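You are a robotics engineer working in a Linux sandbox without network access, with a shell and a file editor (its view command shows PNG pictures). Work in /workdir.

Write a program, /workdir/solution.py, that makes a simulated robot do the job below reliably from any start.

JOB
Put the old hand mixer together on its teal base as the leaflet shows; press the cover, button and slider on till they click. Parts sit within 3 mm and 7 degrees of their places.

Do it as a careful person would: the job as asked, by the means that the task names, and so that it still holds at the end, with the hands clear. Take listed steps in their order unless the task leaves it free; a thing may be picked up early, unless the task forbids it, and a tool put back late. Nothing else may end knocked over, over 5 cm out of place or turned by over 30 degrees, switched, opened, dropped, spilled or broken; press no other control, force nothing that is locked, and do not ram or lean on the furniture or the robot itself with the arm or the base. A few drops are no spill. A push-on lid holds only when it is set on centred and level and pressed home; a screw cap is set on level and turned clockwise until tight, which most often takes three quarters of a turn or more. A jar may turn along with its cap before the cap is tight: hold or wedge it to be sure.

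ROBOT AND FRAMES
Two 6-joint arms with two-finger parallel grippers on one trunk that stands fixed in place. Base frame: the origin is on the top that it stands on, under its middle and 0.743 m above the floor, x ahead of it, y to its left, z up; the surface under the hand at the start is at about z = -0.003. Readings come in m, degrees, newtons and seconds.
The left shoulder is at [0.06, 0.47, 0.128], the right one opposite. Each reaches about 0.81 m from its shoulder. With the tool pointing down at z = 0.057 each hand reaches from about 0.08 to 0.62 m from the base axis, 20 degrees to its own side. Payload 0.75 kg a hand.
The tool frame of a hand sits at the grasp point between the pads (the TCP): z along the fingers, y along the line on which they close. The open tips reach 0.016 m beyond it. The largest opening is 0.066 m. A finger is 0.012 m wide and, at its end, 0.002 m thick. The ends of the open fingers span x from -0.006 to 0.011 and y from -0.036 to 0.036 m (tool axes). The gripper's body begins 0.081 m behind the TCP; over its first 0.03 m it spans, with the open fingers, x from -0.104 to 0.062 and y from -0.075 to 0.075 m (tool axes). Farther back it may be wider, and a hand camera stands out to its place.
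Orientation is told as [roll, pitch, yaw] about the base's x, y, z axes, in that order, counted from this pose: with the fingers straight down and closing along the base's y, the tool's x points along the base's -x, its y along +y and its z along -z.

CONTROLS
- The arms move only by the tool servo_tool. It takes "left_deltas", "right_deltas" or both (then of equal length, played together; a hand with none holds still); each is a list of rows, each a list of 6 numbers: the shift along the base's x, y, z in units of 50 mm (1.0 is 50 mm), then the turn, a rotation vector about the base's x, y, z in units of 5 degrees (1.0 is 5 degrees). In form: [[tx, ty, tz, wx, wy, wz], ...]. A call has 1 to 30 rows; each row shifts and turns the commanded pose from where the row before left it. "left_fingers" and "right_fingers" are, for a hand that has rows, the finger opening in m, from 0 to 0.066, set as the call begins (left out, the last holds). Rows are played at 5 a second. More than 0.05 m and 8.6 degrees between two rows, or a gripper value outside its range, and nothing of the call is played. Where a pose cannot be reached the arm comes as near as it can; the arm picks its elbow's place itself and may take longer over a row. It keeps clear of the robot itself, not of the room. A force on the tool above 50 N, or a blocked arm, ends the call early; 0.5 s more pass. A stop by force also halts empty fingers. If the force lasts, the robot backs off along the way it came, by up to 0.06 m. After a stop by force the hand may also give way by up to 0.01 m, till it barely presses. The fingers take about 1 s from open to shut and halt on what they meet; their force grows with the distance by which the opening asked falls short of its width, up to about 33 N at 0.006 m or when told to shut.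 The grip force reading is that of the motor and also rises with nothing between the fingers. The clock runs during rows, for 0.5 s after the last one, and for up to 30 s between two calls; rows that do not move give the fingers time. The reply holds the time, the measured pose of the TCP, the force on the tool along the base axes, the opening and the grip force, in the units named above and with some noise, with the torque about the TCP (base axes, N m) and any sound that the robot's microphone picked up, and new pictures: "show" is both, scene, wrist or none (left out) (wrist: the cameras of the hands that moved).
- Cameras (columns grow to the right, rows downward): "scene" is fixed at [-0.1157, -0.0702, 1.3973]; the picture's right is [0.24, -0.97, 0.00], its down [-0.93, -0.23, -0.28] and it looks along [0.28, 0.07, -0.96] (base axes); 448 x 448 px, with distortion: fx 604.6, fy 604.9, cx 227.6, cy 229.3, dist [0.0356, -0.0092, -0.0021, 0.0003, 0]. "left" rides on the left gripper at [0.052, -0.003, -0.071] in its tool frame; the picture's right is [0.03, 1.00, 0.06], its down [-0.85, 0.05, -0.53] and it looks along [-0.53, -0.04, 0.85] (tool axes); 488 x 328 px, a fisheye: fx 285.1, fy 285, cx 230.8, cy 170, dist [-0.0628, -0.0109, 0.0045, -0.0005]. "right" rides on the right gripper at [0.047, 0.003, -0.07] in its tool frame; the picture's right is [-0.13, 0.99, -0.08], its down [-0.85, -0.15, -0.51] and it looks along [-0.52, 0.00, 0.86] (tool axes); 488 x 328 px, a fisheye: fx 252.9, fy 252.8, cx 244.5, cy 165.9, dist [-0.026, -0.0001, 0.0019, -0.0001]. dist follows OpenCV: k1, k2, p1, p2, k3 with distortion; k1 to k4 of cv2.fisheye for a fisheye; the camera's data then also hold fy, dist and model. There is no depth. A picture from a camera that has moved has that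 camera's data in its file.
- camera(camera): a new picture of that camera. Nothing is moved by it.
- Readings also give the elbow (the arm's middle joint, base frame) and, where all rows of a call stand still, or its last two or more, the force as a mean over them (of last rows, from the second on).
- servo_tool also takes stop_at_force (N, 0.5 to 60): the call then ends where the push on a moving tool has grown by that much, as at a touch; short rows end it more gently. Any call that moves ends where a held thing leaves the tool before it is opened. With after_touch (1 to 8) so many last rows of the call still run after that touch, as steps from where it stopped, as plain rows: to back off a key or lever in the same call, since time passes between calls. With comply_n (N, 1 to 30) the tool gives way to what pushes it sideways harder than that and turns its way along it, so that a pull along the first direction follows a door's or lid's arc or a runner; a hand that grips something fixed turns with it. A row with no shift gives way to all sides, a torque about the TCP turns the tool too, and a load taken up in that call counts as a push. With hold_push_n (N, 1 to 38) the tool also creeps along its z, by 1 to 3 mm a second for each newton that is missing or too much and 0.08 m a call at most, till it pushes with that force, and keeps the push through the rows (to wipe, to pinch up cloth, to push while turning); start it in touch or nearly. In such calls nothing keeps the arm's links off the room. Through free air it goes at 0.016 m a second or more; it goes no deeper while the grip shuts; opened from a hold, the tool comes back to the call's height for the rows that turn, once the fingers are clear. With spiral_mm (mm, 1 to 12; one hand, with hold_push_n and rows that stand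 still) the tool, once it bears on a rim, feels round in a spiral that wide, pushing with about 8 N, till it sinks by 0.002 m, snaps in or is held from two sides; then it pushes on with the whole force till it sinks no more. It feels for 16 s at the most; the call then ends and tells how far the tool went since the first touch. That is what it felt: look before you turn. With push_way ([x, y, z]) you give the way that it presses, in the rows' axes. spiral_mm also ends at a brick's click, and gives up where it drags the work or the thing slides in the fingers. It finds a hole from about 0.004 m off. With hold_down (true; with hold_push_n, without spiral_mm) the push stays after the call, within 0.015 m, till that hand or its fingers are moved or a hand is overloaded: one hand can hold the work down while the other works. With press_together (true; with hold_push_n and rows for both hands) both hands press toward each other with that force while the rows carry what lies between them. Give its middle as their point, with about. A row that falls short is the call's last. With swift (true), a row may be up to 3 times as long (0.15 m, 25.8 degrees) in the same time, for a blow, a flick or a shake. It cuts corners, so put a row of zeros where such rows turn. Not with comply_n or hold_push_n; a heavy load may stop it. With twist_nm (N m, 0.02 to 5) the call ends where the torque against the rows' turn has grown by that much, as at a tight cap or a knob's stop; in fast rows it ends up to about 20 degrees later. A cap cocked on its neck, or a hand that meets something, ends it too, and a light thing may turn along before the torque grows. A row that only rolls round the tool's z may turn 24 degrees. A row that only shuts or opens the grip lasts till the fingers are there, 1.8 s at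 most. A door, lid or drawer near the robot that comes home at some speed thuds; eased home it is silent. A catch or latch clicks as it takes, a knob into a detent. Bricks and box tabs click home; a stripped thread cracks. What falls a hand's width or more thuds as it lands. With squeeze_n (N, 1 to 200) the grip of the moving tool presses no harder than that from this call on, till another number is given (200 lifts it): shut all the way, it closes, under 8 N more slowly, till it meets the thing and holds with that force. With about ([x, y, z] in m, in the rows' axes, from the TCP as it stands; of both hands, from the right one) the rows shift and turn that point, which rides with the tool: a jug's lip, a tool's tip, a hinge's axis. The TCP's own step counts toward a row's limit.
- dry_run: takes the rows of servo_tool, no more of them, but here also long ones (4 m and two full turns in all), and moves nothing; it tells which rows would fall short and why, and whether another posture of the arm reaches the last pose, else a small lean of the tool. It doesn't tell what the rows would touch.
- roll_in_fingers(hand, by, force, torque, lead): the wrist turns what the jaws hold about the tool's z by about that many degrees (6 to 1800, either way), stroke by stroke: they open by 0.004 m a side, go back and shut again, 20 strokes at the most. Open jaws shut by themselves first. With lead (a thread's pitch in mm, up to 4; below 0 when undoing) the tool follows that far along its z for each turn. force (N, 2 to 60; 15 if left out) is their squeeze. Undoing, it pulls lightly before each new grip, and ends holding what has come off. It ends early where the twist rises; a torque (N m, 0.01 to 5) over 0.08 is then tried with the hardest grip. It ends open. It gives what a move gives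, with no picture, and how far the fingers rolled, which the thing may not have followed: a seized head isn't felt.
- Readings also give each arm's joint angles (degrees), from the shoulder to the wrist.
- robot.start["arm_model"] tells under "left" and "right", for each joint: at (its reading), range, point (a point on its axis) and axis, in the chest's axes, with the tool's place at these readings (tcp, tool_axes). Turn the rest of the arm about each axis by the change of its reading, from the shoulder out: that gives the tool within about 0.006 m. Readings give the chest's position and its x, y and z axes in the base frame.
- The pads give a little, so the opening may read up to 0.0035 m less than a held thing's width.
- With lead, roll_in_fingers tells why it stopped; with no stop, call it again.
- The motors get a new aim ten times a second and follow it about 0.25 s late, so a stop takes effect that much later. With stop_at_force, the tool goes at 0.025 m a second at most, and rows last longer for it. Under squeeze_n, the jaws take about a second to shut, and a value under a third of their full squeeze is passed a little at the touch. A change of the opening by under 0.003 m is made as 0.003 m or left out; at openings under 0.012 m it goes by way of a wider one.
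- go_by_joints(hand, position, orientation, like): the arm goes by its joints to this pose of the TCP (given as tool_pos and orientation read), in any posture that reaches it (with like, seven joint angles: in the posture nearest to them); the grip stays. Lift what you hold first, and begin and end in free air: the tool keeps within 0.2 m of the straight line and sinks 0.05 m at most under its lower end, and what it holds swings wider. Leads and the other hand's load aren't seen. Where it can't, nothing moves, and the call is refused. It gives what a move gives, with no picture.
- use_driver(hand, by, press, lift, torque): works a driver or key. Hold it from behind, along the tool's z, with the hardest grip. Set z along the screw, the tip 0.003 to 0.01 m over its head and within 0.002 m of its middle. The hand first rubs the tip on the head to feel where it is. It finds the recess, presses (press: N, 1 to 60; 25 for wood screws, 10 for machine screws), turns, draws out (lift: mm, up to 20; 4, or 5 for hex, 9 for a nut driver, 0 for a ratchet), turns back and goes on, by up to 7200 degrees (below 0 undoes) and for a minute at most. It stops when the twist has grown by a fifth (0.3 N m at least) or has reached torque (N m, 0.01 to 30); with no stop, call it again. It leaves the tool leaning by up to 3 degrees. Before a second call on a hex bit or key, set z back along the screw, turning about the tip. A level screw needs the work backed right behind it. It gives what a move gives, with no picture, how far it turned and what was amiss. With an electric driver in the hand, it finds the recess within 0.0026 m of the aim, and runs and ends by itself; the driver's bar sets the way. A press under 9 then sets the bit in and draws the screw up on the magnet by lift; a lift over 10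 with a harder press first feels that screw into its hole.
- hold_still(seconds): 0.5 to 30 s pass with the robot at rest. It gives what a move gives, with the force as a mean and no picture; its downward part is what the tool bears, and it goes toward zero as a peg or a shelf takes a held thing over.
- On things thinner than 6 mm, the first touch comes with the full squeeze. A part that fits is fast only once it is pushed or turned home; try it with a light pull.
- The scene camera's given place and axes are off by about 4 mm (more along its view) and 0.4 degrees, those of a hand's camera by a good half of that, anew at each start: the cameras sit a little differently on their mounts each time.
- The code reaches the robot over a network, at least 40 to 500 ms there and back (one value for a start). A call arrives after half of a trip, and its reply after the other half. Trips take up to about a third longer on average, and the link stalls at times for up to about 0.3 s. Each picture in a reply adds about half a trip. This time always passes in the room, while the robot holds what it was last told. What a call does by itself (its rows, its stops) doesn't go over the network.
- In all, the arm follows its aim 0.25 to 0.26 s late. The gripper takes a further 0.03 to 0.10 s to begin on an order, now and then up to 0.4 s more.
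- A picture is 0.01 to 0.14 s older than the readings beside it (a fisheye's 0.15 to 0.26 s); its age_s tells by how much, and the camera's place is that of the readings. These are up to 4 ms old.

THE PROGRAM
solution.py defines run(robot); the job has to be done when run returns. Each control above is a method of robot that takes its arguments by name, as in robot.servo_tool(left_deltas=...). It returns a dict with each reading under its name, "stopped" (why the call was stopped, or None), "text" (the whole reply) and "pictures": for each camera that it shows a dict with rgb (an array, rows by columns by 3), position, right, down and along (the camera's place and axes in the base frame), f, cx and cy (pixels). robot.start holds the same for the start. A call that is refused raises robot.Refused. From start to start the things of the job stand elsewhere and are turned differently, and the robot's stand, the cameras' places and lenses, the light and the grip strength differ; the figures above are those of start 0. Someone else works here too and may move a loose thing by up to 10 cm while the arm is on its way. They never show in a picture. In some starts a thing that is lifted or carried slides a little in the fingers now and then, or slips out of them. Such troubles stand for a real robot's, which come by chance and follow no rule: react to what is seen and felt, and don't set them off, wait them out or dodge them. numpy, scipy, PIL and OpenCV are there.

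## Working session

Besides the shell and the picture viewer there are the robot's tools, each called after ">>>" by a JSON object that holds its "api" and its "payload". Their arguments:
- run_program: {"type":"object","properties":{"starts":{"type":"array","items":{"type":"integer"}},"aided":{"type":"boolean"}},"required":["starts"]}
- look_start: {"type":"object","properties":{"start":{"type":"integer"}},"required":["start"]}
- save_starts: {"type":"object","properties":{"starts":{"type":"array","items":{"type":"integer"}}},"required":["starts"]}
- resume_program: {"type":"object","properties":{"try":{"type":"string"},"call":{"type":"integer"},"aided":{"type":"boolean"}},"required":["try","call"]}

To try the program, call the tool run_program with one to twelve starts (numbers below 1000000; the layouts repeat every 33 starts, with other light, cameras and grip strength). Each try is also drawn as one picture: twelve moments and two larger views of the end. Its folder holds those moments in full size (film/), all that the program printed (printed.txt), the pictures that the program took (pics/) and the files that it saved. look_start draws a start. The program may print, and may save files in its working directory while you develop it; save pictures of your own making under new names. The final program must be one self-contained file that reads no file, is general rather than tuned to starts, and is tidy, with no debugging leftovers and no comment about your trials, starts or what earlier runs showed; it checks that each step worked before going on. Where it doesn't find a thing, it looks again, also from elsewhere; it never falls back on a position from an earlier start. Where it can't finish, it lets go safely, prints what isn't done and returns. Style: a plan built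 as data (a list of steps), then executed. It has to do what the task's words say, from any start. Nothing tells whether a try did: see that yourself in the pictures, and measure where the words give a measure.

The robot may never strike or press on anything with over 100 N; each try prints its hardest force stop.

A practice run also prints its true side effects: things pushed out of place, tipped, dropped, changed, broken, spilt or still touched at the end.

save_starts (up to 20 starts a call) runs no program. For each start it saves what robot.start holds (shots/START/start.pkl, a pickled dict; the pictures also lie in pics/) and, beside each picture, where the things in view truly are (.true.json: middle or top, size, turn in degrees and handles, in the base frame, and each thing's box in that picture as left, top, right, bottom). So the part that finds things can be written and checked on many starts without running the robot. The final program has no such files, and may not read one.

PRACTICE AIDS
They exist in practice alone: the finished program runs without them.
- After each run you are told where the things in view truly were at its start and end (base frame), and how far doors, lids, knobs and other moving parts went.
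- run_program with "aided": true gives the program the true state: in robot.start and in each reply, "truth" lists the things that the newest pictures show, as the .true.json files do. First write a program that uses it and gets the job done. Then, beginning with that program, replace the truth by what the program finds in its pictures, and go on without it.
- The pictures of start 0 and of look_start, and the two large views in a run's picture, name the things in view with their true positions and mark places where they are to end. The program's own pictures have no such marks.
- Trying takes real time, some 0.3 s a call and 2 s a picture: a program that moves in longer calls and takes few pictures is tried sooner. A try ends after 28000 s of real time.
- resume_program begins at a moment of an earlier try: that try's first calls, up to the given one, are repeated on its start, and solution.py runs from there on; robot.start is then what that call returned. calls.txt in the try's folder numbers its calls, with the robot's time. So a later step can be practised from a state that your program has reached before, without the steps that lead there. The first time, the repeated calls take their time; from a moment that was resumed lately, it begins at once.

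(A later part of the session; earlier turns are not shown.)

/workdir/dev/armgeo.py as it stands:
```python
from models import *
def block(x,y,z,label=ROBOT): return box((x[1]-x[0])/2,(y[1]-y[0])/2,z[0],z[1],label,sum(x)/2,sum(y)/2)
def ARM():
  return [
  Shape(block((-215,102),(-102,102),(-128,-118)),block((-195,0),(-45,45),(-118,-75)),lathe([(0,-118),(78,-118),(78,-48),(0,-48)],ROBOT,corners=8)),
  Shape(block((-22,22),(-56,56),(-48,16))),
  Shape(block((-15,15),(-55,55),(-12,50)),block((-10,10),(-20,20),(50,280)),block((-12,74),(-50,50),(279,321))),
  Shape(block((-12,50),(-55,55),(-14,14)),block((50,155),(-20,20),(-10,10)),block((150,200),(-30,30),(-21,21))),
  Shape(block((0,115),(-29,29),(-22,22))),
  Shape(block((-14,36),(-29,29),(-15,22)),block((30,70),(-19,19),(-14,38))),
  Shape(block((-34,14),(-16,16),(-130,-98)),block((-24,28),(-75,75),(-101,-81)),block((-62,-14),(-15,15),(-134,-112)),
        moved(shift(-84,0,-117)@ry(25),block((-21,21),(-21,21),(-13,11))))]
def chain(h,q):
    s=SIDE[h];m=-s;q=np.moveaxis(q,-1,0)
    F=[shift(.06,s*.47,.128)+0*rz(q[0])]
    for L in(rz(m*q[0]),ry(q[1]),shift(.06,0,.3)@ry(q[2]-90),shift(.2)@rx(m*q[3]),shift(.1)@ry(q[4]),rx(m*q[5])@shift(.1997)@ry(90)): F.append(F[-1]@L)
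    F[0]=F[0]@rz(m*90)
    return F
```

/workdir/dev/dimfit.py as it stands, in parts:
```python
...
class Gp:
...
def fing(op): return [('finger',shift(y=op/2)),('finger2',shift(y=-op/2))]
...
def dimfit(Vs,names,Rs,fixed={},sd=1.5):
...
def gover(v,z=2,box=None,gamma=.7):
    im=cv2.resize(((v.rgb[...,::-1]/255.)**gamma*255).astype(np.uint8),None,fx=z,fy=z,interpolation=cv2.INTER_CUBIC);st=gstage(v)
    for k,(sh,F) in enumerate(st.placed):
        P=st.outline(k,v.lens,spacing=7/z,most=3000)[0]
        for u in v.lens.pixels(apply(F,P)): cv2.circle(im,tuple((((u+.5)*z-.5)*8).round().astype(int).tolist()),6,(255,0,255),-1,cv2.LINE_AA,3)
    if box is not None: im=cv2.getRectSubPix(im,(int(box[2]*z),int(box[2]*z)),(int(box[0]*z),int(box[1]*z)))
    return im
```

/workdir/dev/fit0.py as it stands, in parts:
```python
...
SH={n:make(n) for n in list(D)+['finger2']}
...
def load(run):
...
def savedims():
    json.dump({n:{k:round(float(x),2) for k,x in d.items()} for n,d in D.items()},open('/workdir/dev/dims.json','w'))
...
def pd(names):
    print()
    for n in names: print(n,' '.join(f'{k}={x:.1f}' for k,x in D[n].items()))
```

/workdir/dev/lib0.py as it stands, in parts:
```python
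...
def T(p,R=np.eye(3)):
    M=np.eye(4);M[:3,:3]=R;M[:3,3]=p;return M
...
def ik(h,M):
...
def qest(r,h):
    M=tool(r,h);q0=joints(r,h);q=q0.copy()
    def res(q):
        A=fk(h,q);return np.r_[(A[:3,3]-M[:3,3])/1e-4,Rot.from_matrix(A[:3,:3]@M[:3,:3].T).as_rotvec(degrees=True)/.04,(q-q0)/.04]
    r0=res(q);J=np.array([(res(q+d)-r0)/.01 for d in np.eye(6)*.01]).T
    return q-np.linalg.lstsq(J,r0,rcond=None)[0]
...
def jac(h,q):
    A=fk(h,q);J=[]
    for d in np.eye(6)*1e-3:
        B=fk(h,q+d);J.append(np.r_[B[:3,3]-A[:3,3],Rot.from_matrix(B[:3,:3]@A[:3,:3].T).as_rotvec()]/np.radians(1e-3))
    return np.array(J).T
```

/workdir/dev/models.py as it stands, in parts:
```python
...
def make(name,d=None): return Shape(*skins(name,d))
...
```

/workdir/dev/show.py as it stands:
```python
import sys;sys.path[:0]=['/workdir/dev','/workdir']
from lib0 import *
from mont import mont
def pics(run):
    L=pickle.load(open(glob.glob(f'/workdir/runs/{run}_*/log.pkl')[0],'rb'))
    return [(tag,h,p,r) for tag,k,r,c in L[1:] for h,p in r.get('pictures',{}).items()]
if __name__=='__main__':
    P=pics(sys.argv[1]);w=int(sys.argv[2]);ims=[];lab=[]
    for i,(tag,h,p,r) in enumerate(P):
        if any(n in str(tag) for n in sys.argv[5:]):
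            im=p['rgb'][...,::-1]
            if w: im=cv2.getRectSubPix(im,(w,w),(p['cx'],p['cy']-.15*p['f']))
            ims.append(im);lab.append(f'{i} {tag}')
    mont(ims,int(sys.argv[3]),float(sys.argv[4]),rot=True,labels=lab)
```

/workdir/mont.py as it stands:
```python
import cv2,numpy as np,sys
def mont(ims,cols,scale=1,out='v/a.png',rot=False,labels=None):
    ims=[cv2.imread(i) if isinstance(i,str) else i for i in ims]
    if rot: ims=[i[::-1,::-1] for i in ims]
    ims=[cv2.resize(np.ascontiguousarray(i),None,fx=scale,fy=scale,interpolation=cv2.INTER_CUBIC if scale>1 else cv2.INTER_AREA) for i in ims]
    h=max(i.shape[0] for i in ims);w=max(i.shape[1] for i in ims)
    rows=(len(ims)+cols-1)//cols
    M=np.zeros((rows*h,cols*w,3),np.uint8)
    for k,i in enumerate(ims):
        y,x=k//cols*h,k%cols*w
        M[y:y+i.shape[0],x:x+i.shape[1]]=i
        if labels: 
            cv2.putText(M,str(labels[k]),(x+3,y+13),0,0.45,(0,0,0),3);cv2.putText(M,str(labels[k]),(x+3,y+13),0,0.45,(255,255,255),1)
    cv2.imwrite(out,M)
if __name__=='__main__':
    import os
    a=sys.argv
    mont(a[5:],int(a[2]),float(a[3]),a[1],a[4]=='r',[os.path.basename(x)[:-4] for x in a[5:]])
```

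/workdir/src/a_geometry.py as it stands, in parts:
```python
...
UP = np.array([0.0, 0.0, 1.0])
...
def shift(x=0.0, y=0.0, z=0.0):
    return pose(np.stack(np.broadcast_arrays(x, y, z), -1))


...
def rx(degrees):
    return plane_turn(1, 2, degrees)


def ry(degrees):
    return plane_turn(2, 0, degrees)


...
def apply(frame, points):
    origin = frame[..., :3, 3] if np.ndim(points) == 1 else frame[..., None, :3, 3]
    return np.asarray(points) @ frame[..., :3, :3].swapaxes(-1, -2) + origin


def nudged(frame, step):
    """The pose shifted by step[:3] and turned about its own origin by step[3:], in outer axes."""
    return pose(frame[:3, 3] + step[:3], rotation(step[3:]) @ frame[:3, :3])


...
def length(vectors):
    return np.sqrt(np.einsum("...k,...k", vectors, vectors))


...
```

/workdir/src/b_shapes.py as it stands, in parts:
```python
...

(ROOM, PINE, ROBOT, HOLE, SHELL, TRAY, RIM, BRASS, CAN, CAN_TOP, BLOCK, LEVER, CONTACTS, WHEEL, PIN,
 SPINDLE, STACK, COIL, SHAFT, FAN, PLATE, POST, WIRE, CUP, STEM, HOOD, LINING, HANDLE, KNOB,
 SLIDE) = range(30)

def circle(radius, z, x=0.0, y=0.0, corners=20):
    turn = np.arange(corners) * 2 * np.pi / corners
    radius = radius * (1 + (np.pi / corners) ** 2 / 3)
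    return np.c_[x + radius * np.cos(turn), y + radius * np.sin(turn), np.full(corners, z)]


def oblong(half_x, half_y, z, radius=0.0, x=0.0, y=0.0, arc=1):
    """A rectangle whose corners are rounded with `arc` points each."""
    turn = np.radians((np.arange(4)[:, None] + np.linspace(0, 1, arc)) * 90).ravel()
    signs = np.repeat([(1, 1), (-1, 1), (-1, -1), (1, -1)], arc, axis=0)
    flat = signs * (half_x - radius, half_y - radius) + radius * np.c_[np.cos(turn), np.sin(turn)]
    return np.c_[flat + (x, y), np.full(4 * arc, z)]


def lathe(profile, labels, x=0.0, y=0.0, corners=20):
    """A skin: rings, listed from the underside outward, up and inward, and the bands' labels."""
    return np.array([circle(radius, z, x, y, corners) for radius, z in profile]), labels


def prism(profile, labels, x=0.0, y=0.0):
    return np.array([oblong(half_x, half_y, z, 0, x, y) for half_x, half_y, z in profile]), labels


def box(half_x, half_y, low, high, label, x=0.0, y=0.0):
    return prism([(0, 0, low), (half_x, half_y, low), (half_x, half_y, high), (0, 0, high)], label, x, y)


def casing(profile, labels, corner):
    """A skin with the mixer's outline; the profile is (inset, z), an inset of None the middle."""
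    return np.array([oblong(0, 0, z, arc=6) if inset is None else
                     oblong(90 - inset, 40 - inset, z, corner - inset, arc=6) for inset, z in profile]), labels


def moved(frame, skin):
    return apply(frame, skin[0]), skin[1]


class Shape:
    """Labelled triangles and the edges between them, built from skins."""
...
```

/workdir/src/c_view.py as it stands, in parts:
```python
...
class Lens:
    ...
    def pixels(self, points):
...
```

View /workdir/v/a.png

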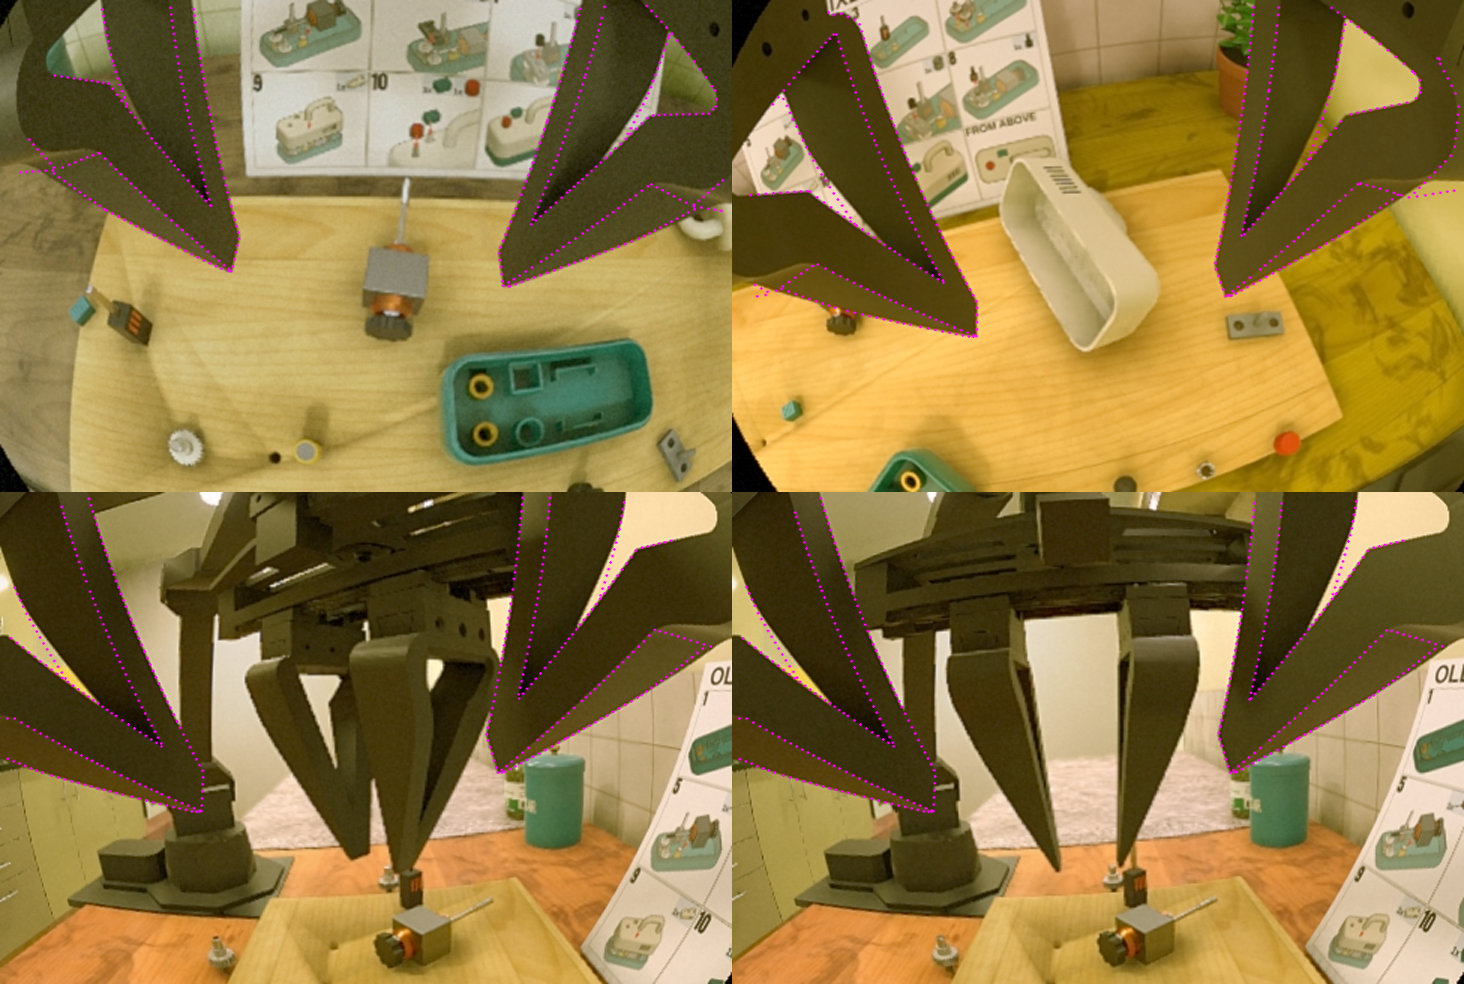

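```bash
cd /workdir/dev && cat > t8.py <<'E'
from dimfit import *
Vs=pickle.load(open('v006.pkl','rb'))
CAL=pickle.load(open('cal13.pkl','rb'))
def tchain(h,q,x):
    S0=shift(.06,SIDE[h]*.47,0);B=nudged(S0,x[12:18]*U)@inv(S0);return [B@f for f in chain(h,q+x[:6])]
FIX=dict(base=dict(zt=31),capacitor=dict(h=36),switch=dict(t=88),gear=dict(t=42,rw=13.2),motor=dict(b=22,h=36),bridge=dict(b=27,t=32),spring=dict(h=14),plunger=dict(t=38),button=dict(h=15.1,r=10),slider=dict(a=11,h=13.5),cover={})
for n in FIX: D[n].update(FIX[n]);SH[n]=make(n)
D['motor'].update(rs=2.2,rw=3,a=17.5);D['switch'].update(d=2.5);D['base'].update(lo=3,li=5);D['button']['c']=.6
for n in FIX: SH[n]=make(n)
for v in Vs:
    x=CAL[v.h];m=nudged(inv(v.tool0)@v.cam0,x[6:12]*U)
    if v.i in(5,8,17,22,23,26,27,49): v.cam=tchain(v.h,lib0.qest(v.r,v.h),x)[-1]@m
    v.groups=[Gp(fing(v.op),inv(m),(1,)*3+(.1,)*3)]
    for n,P,t in v.things:
        F=inv(v.cam)@P;F[:3,3]/=v.s;v.groups.append(Gp([(n,np.eye(4))],F,(1.5,)*3+(.4,)*3,w=float(n!='board' and length(F[:3,3])<.26)))
dimfit(Vs,[],(5,4,3))
dimfit(Vs,list(FIX),(4,3,3,2,2,2,2),fixed=FIX,sd=1)
pd(FIX)
sel={}
for v in Vs:
    for g in v.groups[1:]:
        n=g.items[0][0];c=apply(g.F,SH[n].middle)
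        if NAMES[v.tag]==n and g.w and g.n>20: sel.setdefault(n,[]).append((v,np.r_[v.lens.pixels(c),SH[n].radius*2.1*v.lens.focal[0]/length(c)]))
mont([gover(v,290/b[2],b) for n in sel if n not in('base','cover','motor') for v,b in sel[n][1:3] or sel[n]],5,1,'../v/a.png',rot=True)
mont([gover(v,500/b[2],b) for n in ('base','cover','motor') for v,b in sel[n][1:4]],3,1,'../v/b.png',rot=True)
savedims()
E
python3 t8.py
```

```text
5 0.513; 4 0.634; 3 0.68; 4 0.678; 3 0.718; 3 0.727; 2 0.74; 2 0.746; 2 0.75; 2 0.757; 
base cr=21.7 lo=4.1 li=5.9 zs=25.5 zt=31.0 zf=4.3 bx=-60.1 by=17.5 bz=18.0 br=8.6 bi=4.6 bc=5.4 rx=-26.1 ry=-21.1 rz=18.0 rr=11.3 ri=9.0 sx=-26.0 sy=21.0 sa=12.8 sb=11.7 sw=2.4 sz=21.7 cx=22.0 ca=19.8 cb=24.8 cw=2.3 cz=15.7 cl=7.9 bb=3.1
capacitor r=7.6 h=36.0 rt=6.1
switch a=9.7 b=8.8 h=43.5 c=2.7 d=1.9 t=88.0 ca=7.2 c0=23.3 c1=33.6
gear rl=4.0 z0=14.9 z1=22.8 rw=13.2 rh=6.8 z2=31.2 rp=4.3 t=42.0
motor a=17.0 b=22.0 h=36.0 zc=17.9 rc=14.9 rd=9.8 c1=23.5 c2=28.1 rs=1.6 w0=68.9 rw=2.5 w1=93.5 f0=33.3 f1=41.0 rf=16.8
bridge a=10.9 b=27.0 h=7.5 by=17.6 rh=5.0 rp=3.4 t=32.0
spring r=5.5 h=14.0 ri=5.3
plunger r=8.8 h=13.9 rs=3.8 t=38.0 ri=4.3 d=11.0
button r=10.0 h=15.1 c=-0.3 ri=4.3 d=9.0
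slider a=11.0 b=6.8 h=13.5 ia=3.6 ib=3.6 d=9.0
cover cr=21.7 h=51.9 fr=10.8 w=2.4 x0=-3.2 x1=69.9 zt=92.1 br=22.9 hr=9.4 hy=9.3 px=-59.9 pr=5.3 sx=-25.9 sy=21.0 sa=6.6 sb=5.1 vx=45.5 va=14.9 v0=14.0 v1=33.6
```

View /workdir/v/a.png

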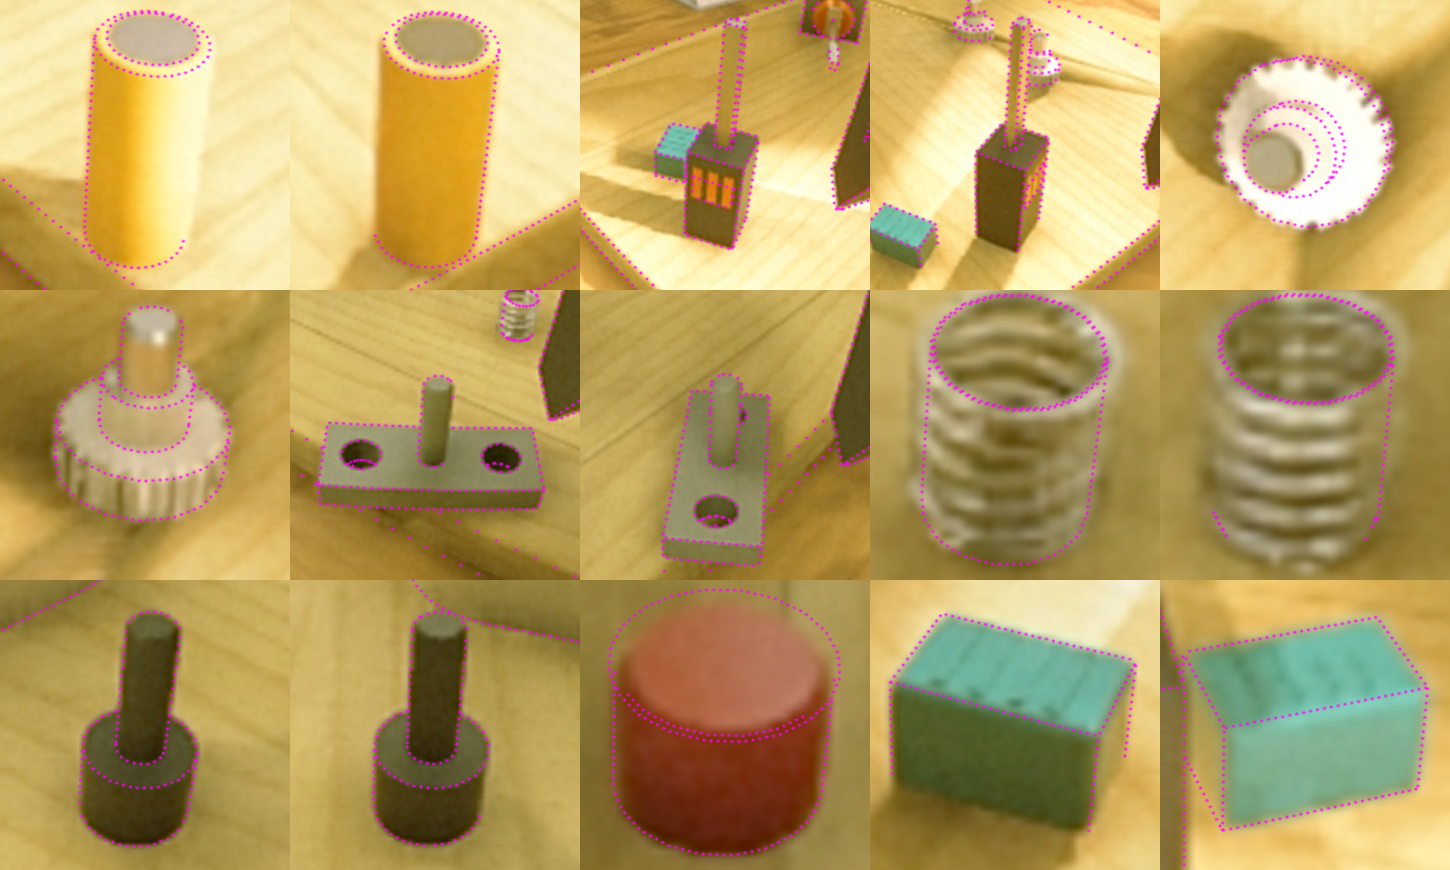

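View /workdir/v/b.png

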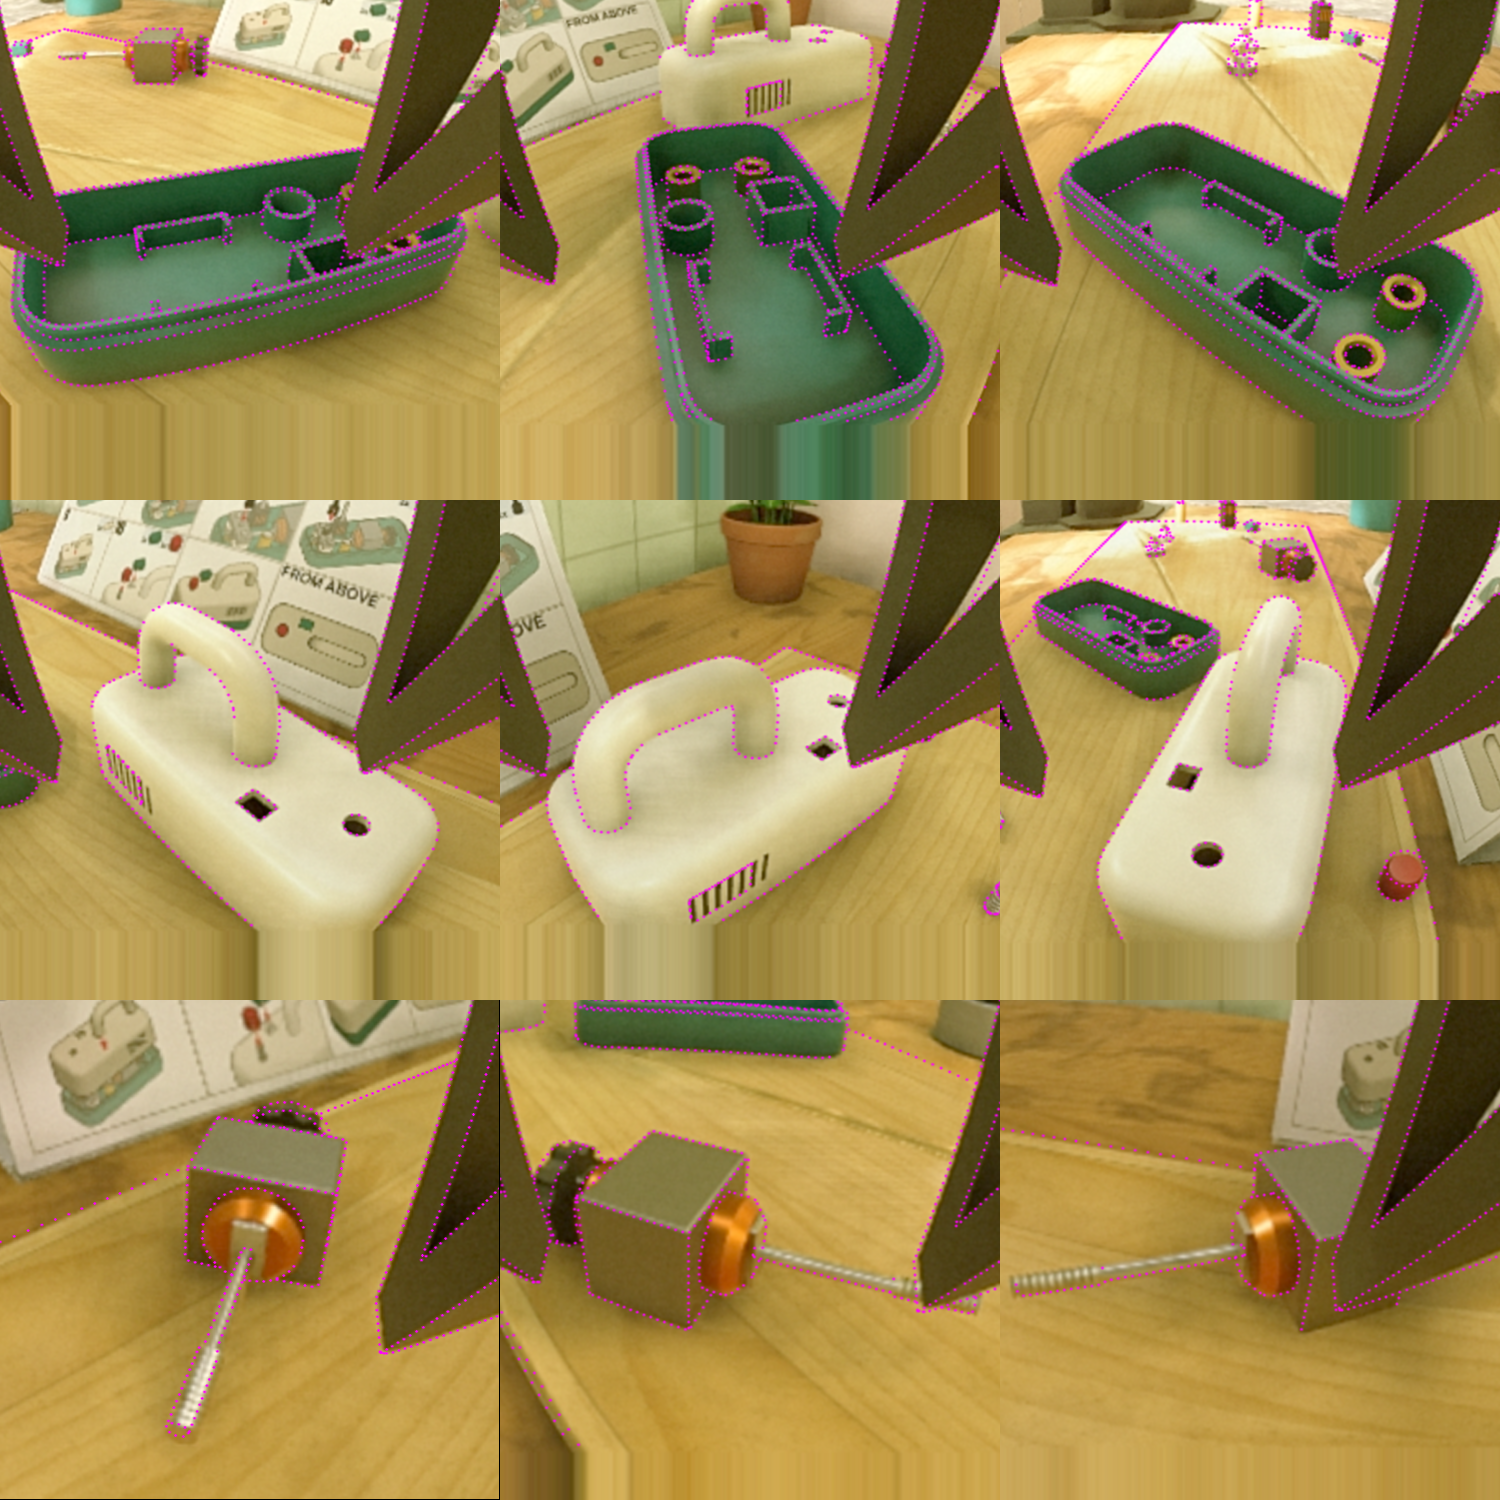

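```bash
cd /workdir/dev && cat > t9.py <<'E'
from lib0 import *
np.set_printoptions(precision=2,suppress=True,linewidth=200)
for run in('011_start24','011_start5','011_start32','010_start13'):
    L=pickle.load(open(f'/workdir/runs/{run}/log.pkl','rb'))
    for h in('left','right'):
        X=[]
        for tag,k,r,c in L[3:]:
            if 'out of reach' in r['text'] and h+' hand out' in r['text']: break
            if h+'_deltas' not in k: continue
            q=qest(r,h);lag=ik(h,c[h])-q;tau=jac(h,q).T@np.r_[r[h+'_force'],r[h+'_torque']]
            a=np.radians(q);re=.06*np.cos(a[1])+.3*np.sin(a[1]);rw=.3*np.sin(a[1]+a[2])
            X.append(np.r_[lag,tau,re,rw,tag is not None])
        X=np.array(X)
        if len(X)<6: continue
        out=[]
        for j,cols in((0,[6]),(1,[7,12,13]),(2,[8,13]),(3,[9]),(4,[10]),(5,[11])):
            w=np.linalg.lstsq(X[:,cols],X[:,j],rcond=None)[0];out.append(f'q{j+1} {w} e{(X[:,cols]@w-X[:,j]).std():.2f} fr{np.median(abs(X[:,6+j]*w[0])):.2f}')
        print(run,h,len(X),*out)
E
python3 t9.py
```

```text
011_start24 right 12 q1 [-0.49] e0.24 fr0.11 q2 [-0.28  2.74 -2.64] e0.39 fr0.15 q3 [-0.53 -2.75] e0.39 fr0.42 q4 [0.24] e0.05 fr0.04 q5 [0.13] e0.21 fr0.02 q6 [-5.91] e0.32 fr0.21
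011_start5 left 6 q1 [1.27] e0.41 fr0.04 q2 [-1.37 31.69 11.94] e0.40 fr0.43 q3 [-1.05 -0.1 ] e0.23 fr0.55 q4 [-0.12] e0.02 fr0.01 q5 [0.08] e0.59 fr0.01 q6 [0.21] e0.48 fr0.01
011_start5 right 7 q1 [0.6] e0.10 fr0.07 q2 [-0.56  0.87 -1.99] e0.29 fr0.24 q3 [-0.37 -1.38] e0.22 fr0.22 q4 [-0.02] e0.07 fr0.00 q5 [0.06] e0.20 fr0.01 q6 [-9.37] e0.32 fr0.47
011_start32 left 7 q1 [-0.14] e0.28 fr0.02 q2 [-0.4   1.51 -3.3 ] e0.45 fr0.27 q3 [-0.4  -1.73] e0.18 fr0.29 q4 [-0.62] e0.09 fr0.05 q5 [-0.08] e0.17 fr0.02 q6 [-5.98] e0.11 fr0.36
011_start32 right 6 q1 [-0.55] e0.21 fr0.06 q2 [-0.54  0.94 -2.84] e0.29 fr0.26 q3 [-0.42 -1.84] e0.35 fr0.35 q4 [0.36] e0.12 fr0.03 q5 [0.03] e0.23 fr0.00 q6 [-4.49] e0.20 fr0.14
010_start13 left 7 q1 [0.21] e0.06 fr0.03 q2 [  -0.   -220.61  116.27] e0.00 fr0.00 q3 [ 0.01 -1.71] e0.03 fr0.01 q4 [0.16] e0.15 fr0.01 q5 [-0.12] e0.05 fr0.03 q6 [-4.63] e0.24 fr0.23
```

```bash
cd /workdir/src && python3 - <<'E'
s=open('b_shapes.py').read()
s=s.replace('''(ROOM, PINE, ROBOT, HOLE, SHELL, TRAY, RIM, BRASS, CAN, CAN_TOP, BLOCK, LEVER, CONTACTS, WHEEL, PIN,
 SPINDLE, STACK, COIL, SHAFT, FAN, PLATE, POST, WIRE, CUP, STEM, HOOD, LINING, HANDLE, KNOB,
 SLIDE) = range(30)''','''(ROOM, PINE, ROBOT, HOLE, SHELL, TRAY, RIM, BRASS, CAN, CAN_TOP, BLOCK, LEVER, CONTACTS, WHEEL, PIN,
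 SPINDLE, STACK, COIL, SHAFT, FAN, PLATE, POST, WIRE, CUP, STEM, HOOD, LINING, HANDLE, KNOB, SLIDE,
 CARD, HUB, KNOB_TOP, SLIDE_TOP, BORE, BRIM) = range(36)''')
s=s.replace('''def casing(''','''def block(x, y, z, label=ROBOT):
    return box(np.ptp(x) / 2, np.ptp(y) / 2, *z, label, np.mean(x), np.mean(y))


def casing(''').replace("def casing(profile, labels, corner)","def casing(profile, labels, corner=22)")
s+='''        self.own = np.unique(self.labels[self.labels != ROOM])
        self.clouds = {}

    def cloud(self, spacing):
        """Points spread over the surface."""
        if spacing not in self.clouds:
            dice = np.random.default_rng(0)
            faces = dice.choice(self.faces, int(8 * self.areas.sum() / spacing ** 2), p=self.areas / self.areas.sum())
            points = np.r_[self.points, np.einsum("nc,nck->nk", dice.dirichlet([1] * 3, len(faces)), self.points[faces])]
            self.clouds[spacing] = points[np.unique(np.round(points / spacing) @ [1, 1e3, 1e6], return_index=True)[1]]
        return self.clouds[spacing]
'''
open('b_shapes.py','w').write(s)
E
cat > d_parts.py <<'E'
from c_view import *

# ---------------------------------------------------------------- the mixer's parts and the robot's links

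def base_shape():
    skins = [casing([(None, 0), (3, 0), (0, 3), (0, 25.6), (4, 25.9), (4, 31), (6, 31), (6, 4), (None, 4)],
                    [SHELL] * 5 + [RIM, TRAY, TRAY]),
             lathe([(11.3, 4), (11.3, 18), (9, 18), (9, 4)], [TRAY, RIM, TRAY], -26, -21),
             prism([(12.8, 11.8, 4), (12.8, 11.8, 21.9), (10.6, 9.6, 21.9), (10.6, 9.6, 4)], [TRAY, RIM, TRAY], -26, 21)]
    for side in (1, -1):
        skins.append(lathe([(8.6, 4), (8.6, 18), (5.4, 18), (4.7, 17), (4.7, 4), (0, 4.1)],
                           [TRAY, BRASS, BRASS, HOLE, HOLE], -60, side * 17.5))
        skins.append(box(19.8, 1.1, 4, 15.9, [TRAY, TRAY, RIM], 22, side * 23.7))
        skins += [box(1.1, 4, 4, 15.9, [TRAY, TRAY, RIM], x, side * 20.8) for x in (3.3, 40.7)]
    return Shape(*skins)


def motor_shape():
    axle = shift(z=18) @ ry(90)
    front = [(0, -94), (2.7, -94), (2.7, -68.5), (2, -68.5), (2, -28), (10, -28), (15, -23.5), (15, -17)]
    back = [(15, 17), (15, 23.5), (10, 28), (2, 28), (2, 33.3), (16.8, 33.3), (16.8, 41), (0, 41)]
    return Shape(box(17, 22, 0, 36, STACK), moved(axle, lathe(front, [SHAFT] * 4 + [COIL] * 3, corners=14)),
                 moved(axle, lathe(back, [COIL] * 3 + [FAN] * 4, corners=14)))


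def bridge_shape():
    skins = [lathe([(3.5, 7.6), (3.5, 31.2), (2.7, 32), (0, 32)], POST, corners=16)]
    for side in (1, -1):
        outer = [oblong(11, 13.5, z, 0, 0, side * 13.5, 6) for z in (0, 7.6)]
        inner = [oblong(5, 5, z, 5, 0, side * 17.5, 6) for z in (0, 7.6)]
        skins.append((np.array([inner[0], *outer, inner[1], inner[0]]), [PLATE] * 3 + [HOLE]))
    return Shape(*skins)


def cover_shape():
    turns = np.linspace(0, 90, 5)
    fillet = [(10.8 - 10.8 * np.cos(turn), 41.2 + 10.8 * np.sin(turn)) for turn in np.radians(turns)]
    stations = [shift(-3.2, 0, 52), *(shift(19.7, 0, 69.2) @ ry(turns) @ shift(-22.9)),
                *(shift(47, 0, 69.2) @ ry(90 + turns) @ shift(-22.9)), shift(69.9, 0, 52) @ ry(180)]
    return Shape(casing([(None, 49), (10, 49), (2.5, 42), (2.5, 0), (0, 0), *fillet, (None, 52)],
                        [LINING] * 3 + [BRIM] + [HOOD] * 6),
                 (apply(np.array(stations), circle(9.4, 0, corners=12)), HANDLE),
                 lathe([(0, 48.9), (5.3, 48.9), (5.3, 52.1), (0, 52.1)], HOLE, -60, corners=16),
                 box(6.6, 5.1, 48.9, 52.1, HOLE, -26, 21))


def finger_shape(side):
    """An open triangular frame: pairs of points (x, z) on its outer and on its inner border."""
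    ribs = [(9.5, 16.2, 2.9, -1), (12.7, -1, 2.9, -1), (15.7, -17, 5.9, -17), (19.4, -36.5, 10.6, -42.1),
            (27.2, -42.1, 19.4, -51.5), (28, -51, 19.7, -53.1), (24.8, -55.9, 18.5, -54.5), (19.4, -58.1, 17.5, -54.5),
            (19.4, -81, 17.5, -54.5), (-18.8, -81, -18, -54.5), (-18.8, -57.8, -18, -54.5), (-22.4, -56.8, -18, -54.5),
            (-27.4, -52.5, -14.7, -46), (-19.7, -33, -9.6, -33), (-13.4, -17, -3.4, -17), (-7.1, -1, 2.9, -1),
            (-0.3, 16.2, 2.9, -1)]
    corners = np.reshape(ribs + ribs[:1], (-1, 2, 2))[:, [0, 1, 1, 0]]
    x, z = corners[..., 0], corners[..., 1]
    y = np.where([1, 1, 0, 0], np.interp(z, [-57, 16.2], [8.1, -0.3]),
                 np.interp(z, [-55, -45, -33, -17, -1, 16.2], [26, 23.7, 21.6, 17.1, 9.1, 1.4]))
    return Shape((np.stack([x, side * y, z], -1)[:, ::side], ROBOT))


FINGERS = {side: finger_shape(side) for side in (1, -1)}
LINKS = [
    Shape(block((-215, 102), (-102, 102), (-128, -118)), block((-195, 0), (-45, 45), (-118, -75)),
          lathe([(0, -118), (95, -118), (95, -110), (60, -110), (60, -48), (0, -48)], ROBOT, corners=8)),
    Shape(block((-22, 22), (-56, 56), (-48, 16))),
    Shape(block((-15, 15), (-55, 55), (-12, 50)), block((-10, 10), (-20, 20), (50, 280)),
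          block((-12, 74), (-50, 50), (279, 321))),
    Shape(block((-12, 50), (-55, 55), (-14, 14)), block((50, 155), (-20, 20), (-10, 10)),
          block((150, 200), (-22, 22), (-17, 38))),
    Shape(block((0, 115), (-29, 29), (-20, 20))),
    Shape(block((-14, 36), (-29, 29), (-15, 22)), block((30, 70), (-19, 19), (-14, 38))),
    Shape(block((-34, 14), (-16, 16), (-130, -98)), block((-24, 28), (-75, 75), (-101, -81)),
          block((-62, -14), (-15, 15), (-134, -112)),
          moved(shift(-84, 0, -117) @ ry(25), block((-21, 21), (-21, 21), (-13, 11))))]
CAMERA = Shape(block((-9, 9), (-6, 6), (-13, -1)))
MAST = Shape(lathe([(0, -10), (55, -10), (55, 45), (35, 45), (35, 500), (0, 500)], ROBOT, corners=12))

# A hold: where the pads lie on a part (mm), its width there, and the bearings along which they may close.
Hold = namedtuple("Hold", "at width bearings cost", defaults=(range(0, 360, 15), 0.0))
# rests: the directions in a part that may point up where it lies; turns: the turns about z that leave it alike.
Kind = namedtuple("Kind", "shape rests holds turns", defaults=([UP], [], (0,)))
ROUND = tuple(range(0, 360, 15))
SIDES = [UP, -UP, (1, 0, 0), (-1, 0, 0), (0, 1, 0), (0, -1, 0)]
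ALONG, ACROSS = (0, 180), (90, 270)

KINDS = {
    "board": Kind(Shape(box(390, 155, -18, 0, [ROOM, ROOM, PINE]))),
    "base": Kind(base_shape(), [UP], [Hold((x, y, 23), 5.5, ACROSS, abs(x) / 30) for x in (-5, 20, 50) for y in (-37, 37)]),
    "capacitor": Kind(Shape(lathe([(0, 0), (7.8, 0), (7.8, 35.2), (6.1, 36), (0, 36)], [CAN] * 3 + [CAN_TOP])),
                      SIDES[:3], [Hold((0, 0, 27), 16), Hold((0, 0, 9), 16, cost=1)], ROUND),
    "switch": Kind(Shape(prism([(0, 0, 0), (10, 9, 0), (10, 9, 43.8), (2.8, 2, 43.8), (2.8, 2, 88), (0, 0, 88)],
                               [BLOCK] * 3 + [LEVER] * 2), box(7.2, 0.15, 23.4, 33.6, CONTACTS, 0, -9)),
                   SIDES, [Hold((0, 0, z), width, bearings, cost) for z, cost in ((35, 0), (12, 1))
                           for width, bearings in ((20, ALONG), (18, ACROSS))]),
    "gear": Kind(Shape(lathe([(0, 0), (3.2, 0), (4, 0.8), (4, 15), (13.2, 15), (13.2, 23), (7, 23), (7, 31), (4.1, 31),
                              (4.1, 41.2), (3.3, 42), (0, 42)],
                             [SPINDLE] * 3 + [WHEEL] * 3 + [HUB] * 2 + [PIN] * 3, corners=16)),
                 [UP, -UP, (0.9, 0, -0.44), (0.85, 0, 0.53), (1, 0, 0)],
                 [Hold((0, 0, 28), 14), Hold((0, 0, 19), 26.5, cost=0.3), Hold((0, 0, 6), 8, cost=1)], ROUND),
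    "motor": Kind(motor_shape(), SIDES, [Hold((0, 0, 27), 44, ACROSS), Hold((0, 0, 12), 44, ACROSS, 1)]),
    "bridge": Kind(bridge_shape(), [UP, (1, 0, 0), (0.95, 0, -0.3), (0, 1, 0)],
                   [Hold((0, 0, 4.5), 54, ACROSS), Hold((0, 0, 4.5), 22, ALONG), Hold((0, 0, 16), 7, cost=1.5)], (0, 180)),
    "spring": Kind(Shape(lathe([(5, 0), (6.5, 0), (6.5, 14), (5, 14), (5, 0)], [WIRE] * 3 + [BORE], corners=16)),
                   [UP, (1, 0, 0)], [Hold((0, 0, 8), 13)], ROUND),
    "plunger": Kind(Shape(lathe([(0, 11), (4.3, 11), (4.3, 0), (9, 0), (9, 14), (4, 14), (4, 37.2), (3.2, 38), (0, 38)],
                                [HOLE] * 2 + [CUP] * 3 + [STEM] * 3, corners=16)),
                    [UP, (1, 0, 0)], [Hold((0, 0, 8), 17.5), Hold((0, 0, 29), 8, cost=1)], ROUND),
    "cover": Kind(cover_shape(), [UP, *(rx(tilt)[2, :3] for tilt in (95, -95, 121, -121, 140, -140, 162, -162))],
                  [Hold((x, 0, 90), 19, ACROSS, (x - 22) / 30) for x in (22, 34)]),
    "button": Kind(Shape(lathe([(0, 10), (4.5, 10), (4.5, 0), (10, 0), (10, 13.5), (8.7, 15.1), (0, 15.1)],
                               [HOLE] * 2 + [KNOB] * 3 + [KNOB_TOP])), SIDES[:3], [Hold((0, 0, 8), 20)], ROUND),
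    "slider": Kind(Shape(prism([(0, 0, 10), (3.6, 2.6, 10), (3.6, 2.6, 0), (11, 7.2, 0), (11, 7.2, 13.5), (0, 0, 13.5)],
                               [HOLE] * 2 + [SLIDE] * 2 + [SLIDE_TOP])),
                   [UP, -UP, (1, 0, 0), (0, 1, 0)], [Hold((0, 0, 7), 15, ACROSS), Hold((0, 0, 7), 22, ALONG)], (0, 180)),
}
E
cd .. && python3 - <<'E'
import sys;sys.path[:0]=['dev']
from show import *
import glob
ims=[];lab=[]
for s in (1,6,10,17,20,27,28,30):
    r=pickle.load(open(f'shots/{s}/start.pkl','rb'));ims.append(r['pictures']['scene']['rgb'][...,::-1]);lab.append(s)
mont(ims,4,.85,labels=lab)
E
```

```text
(no output)
```

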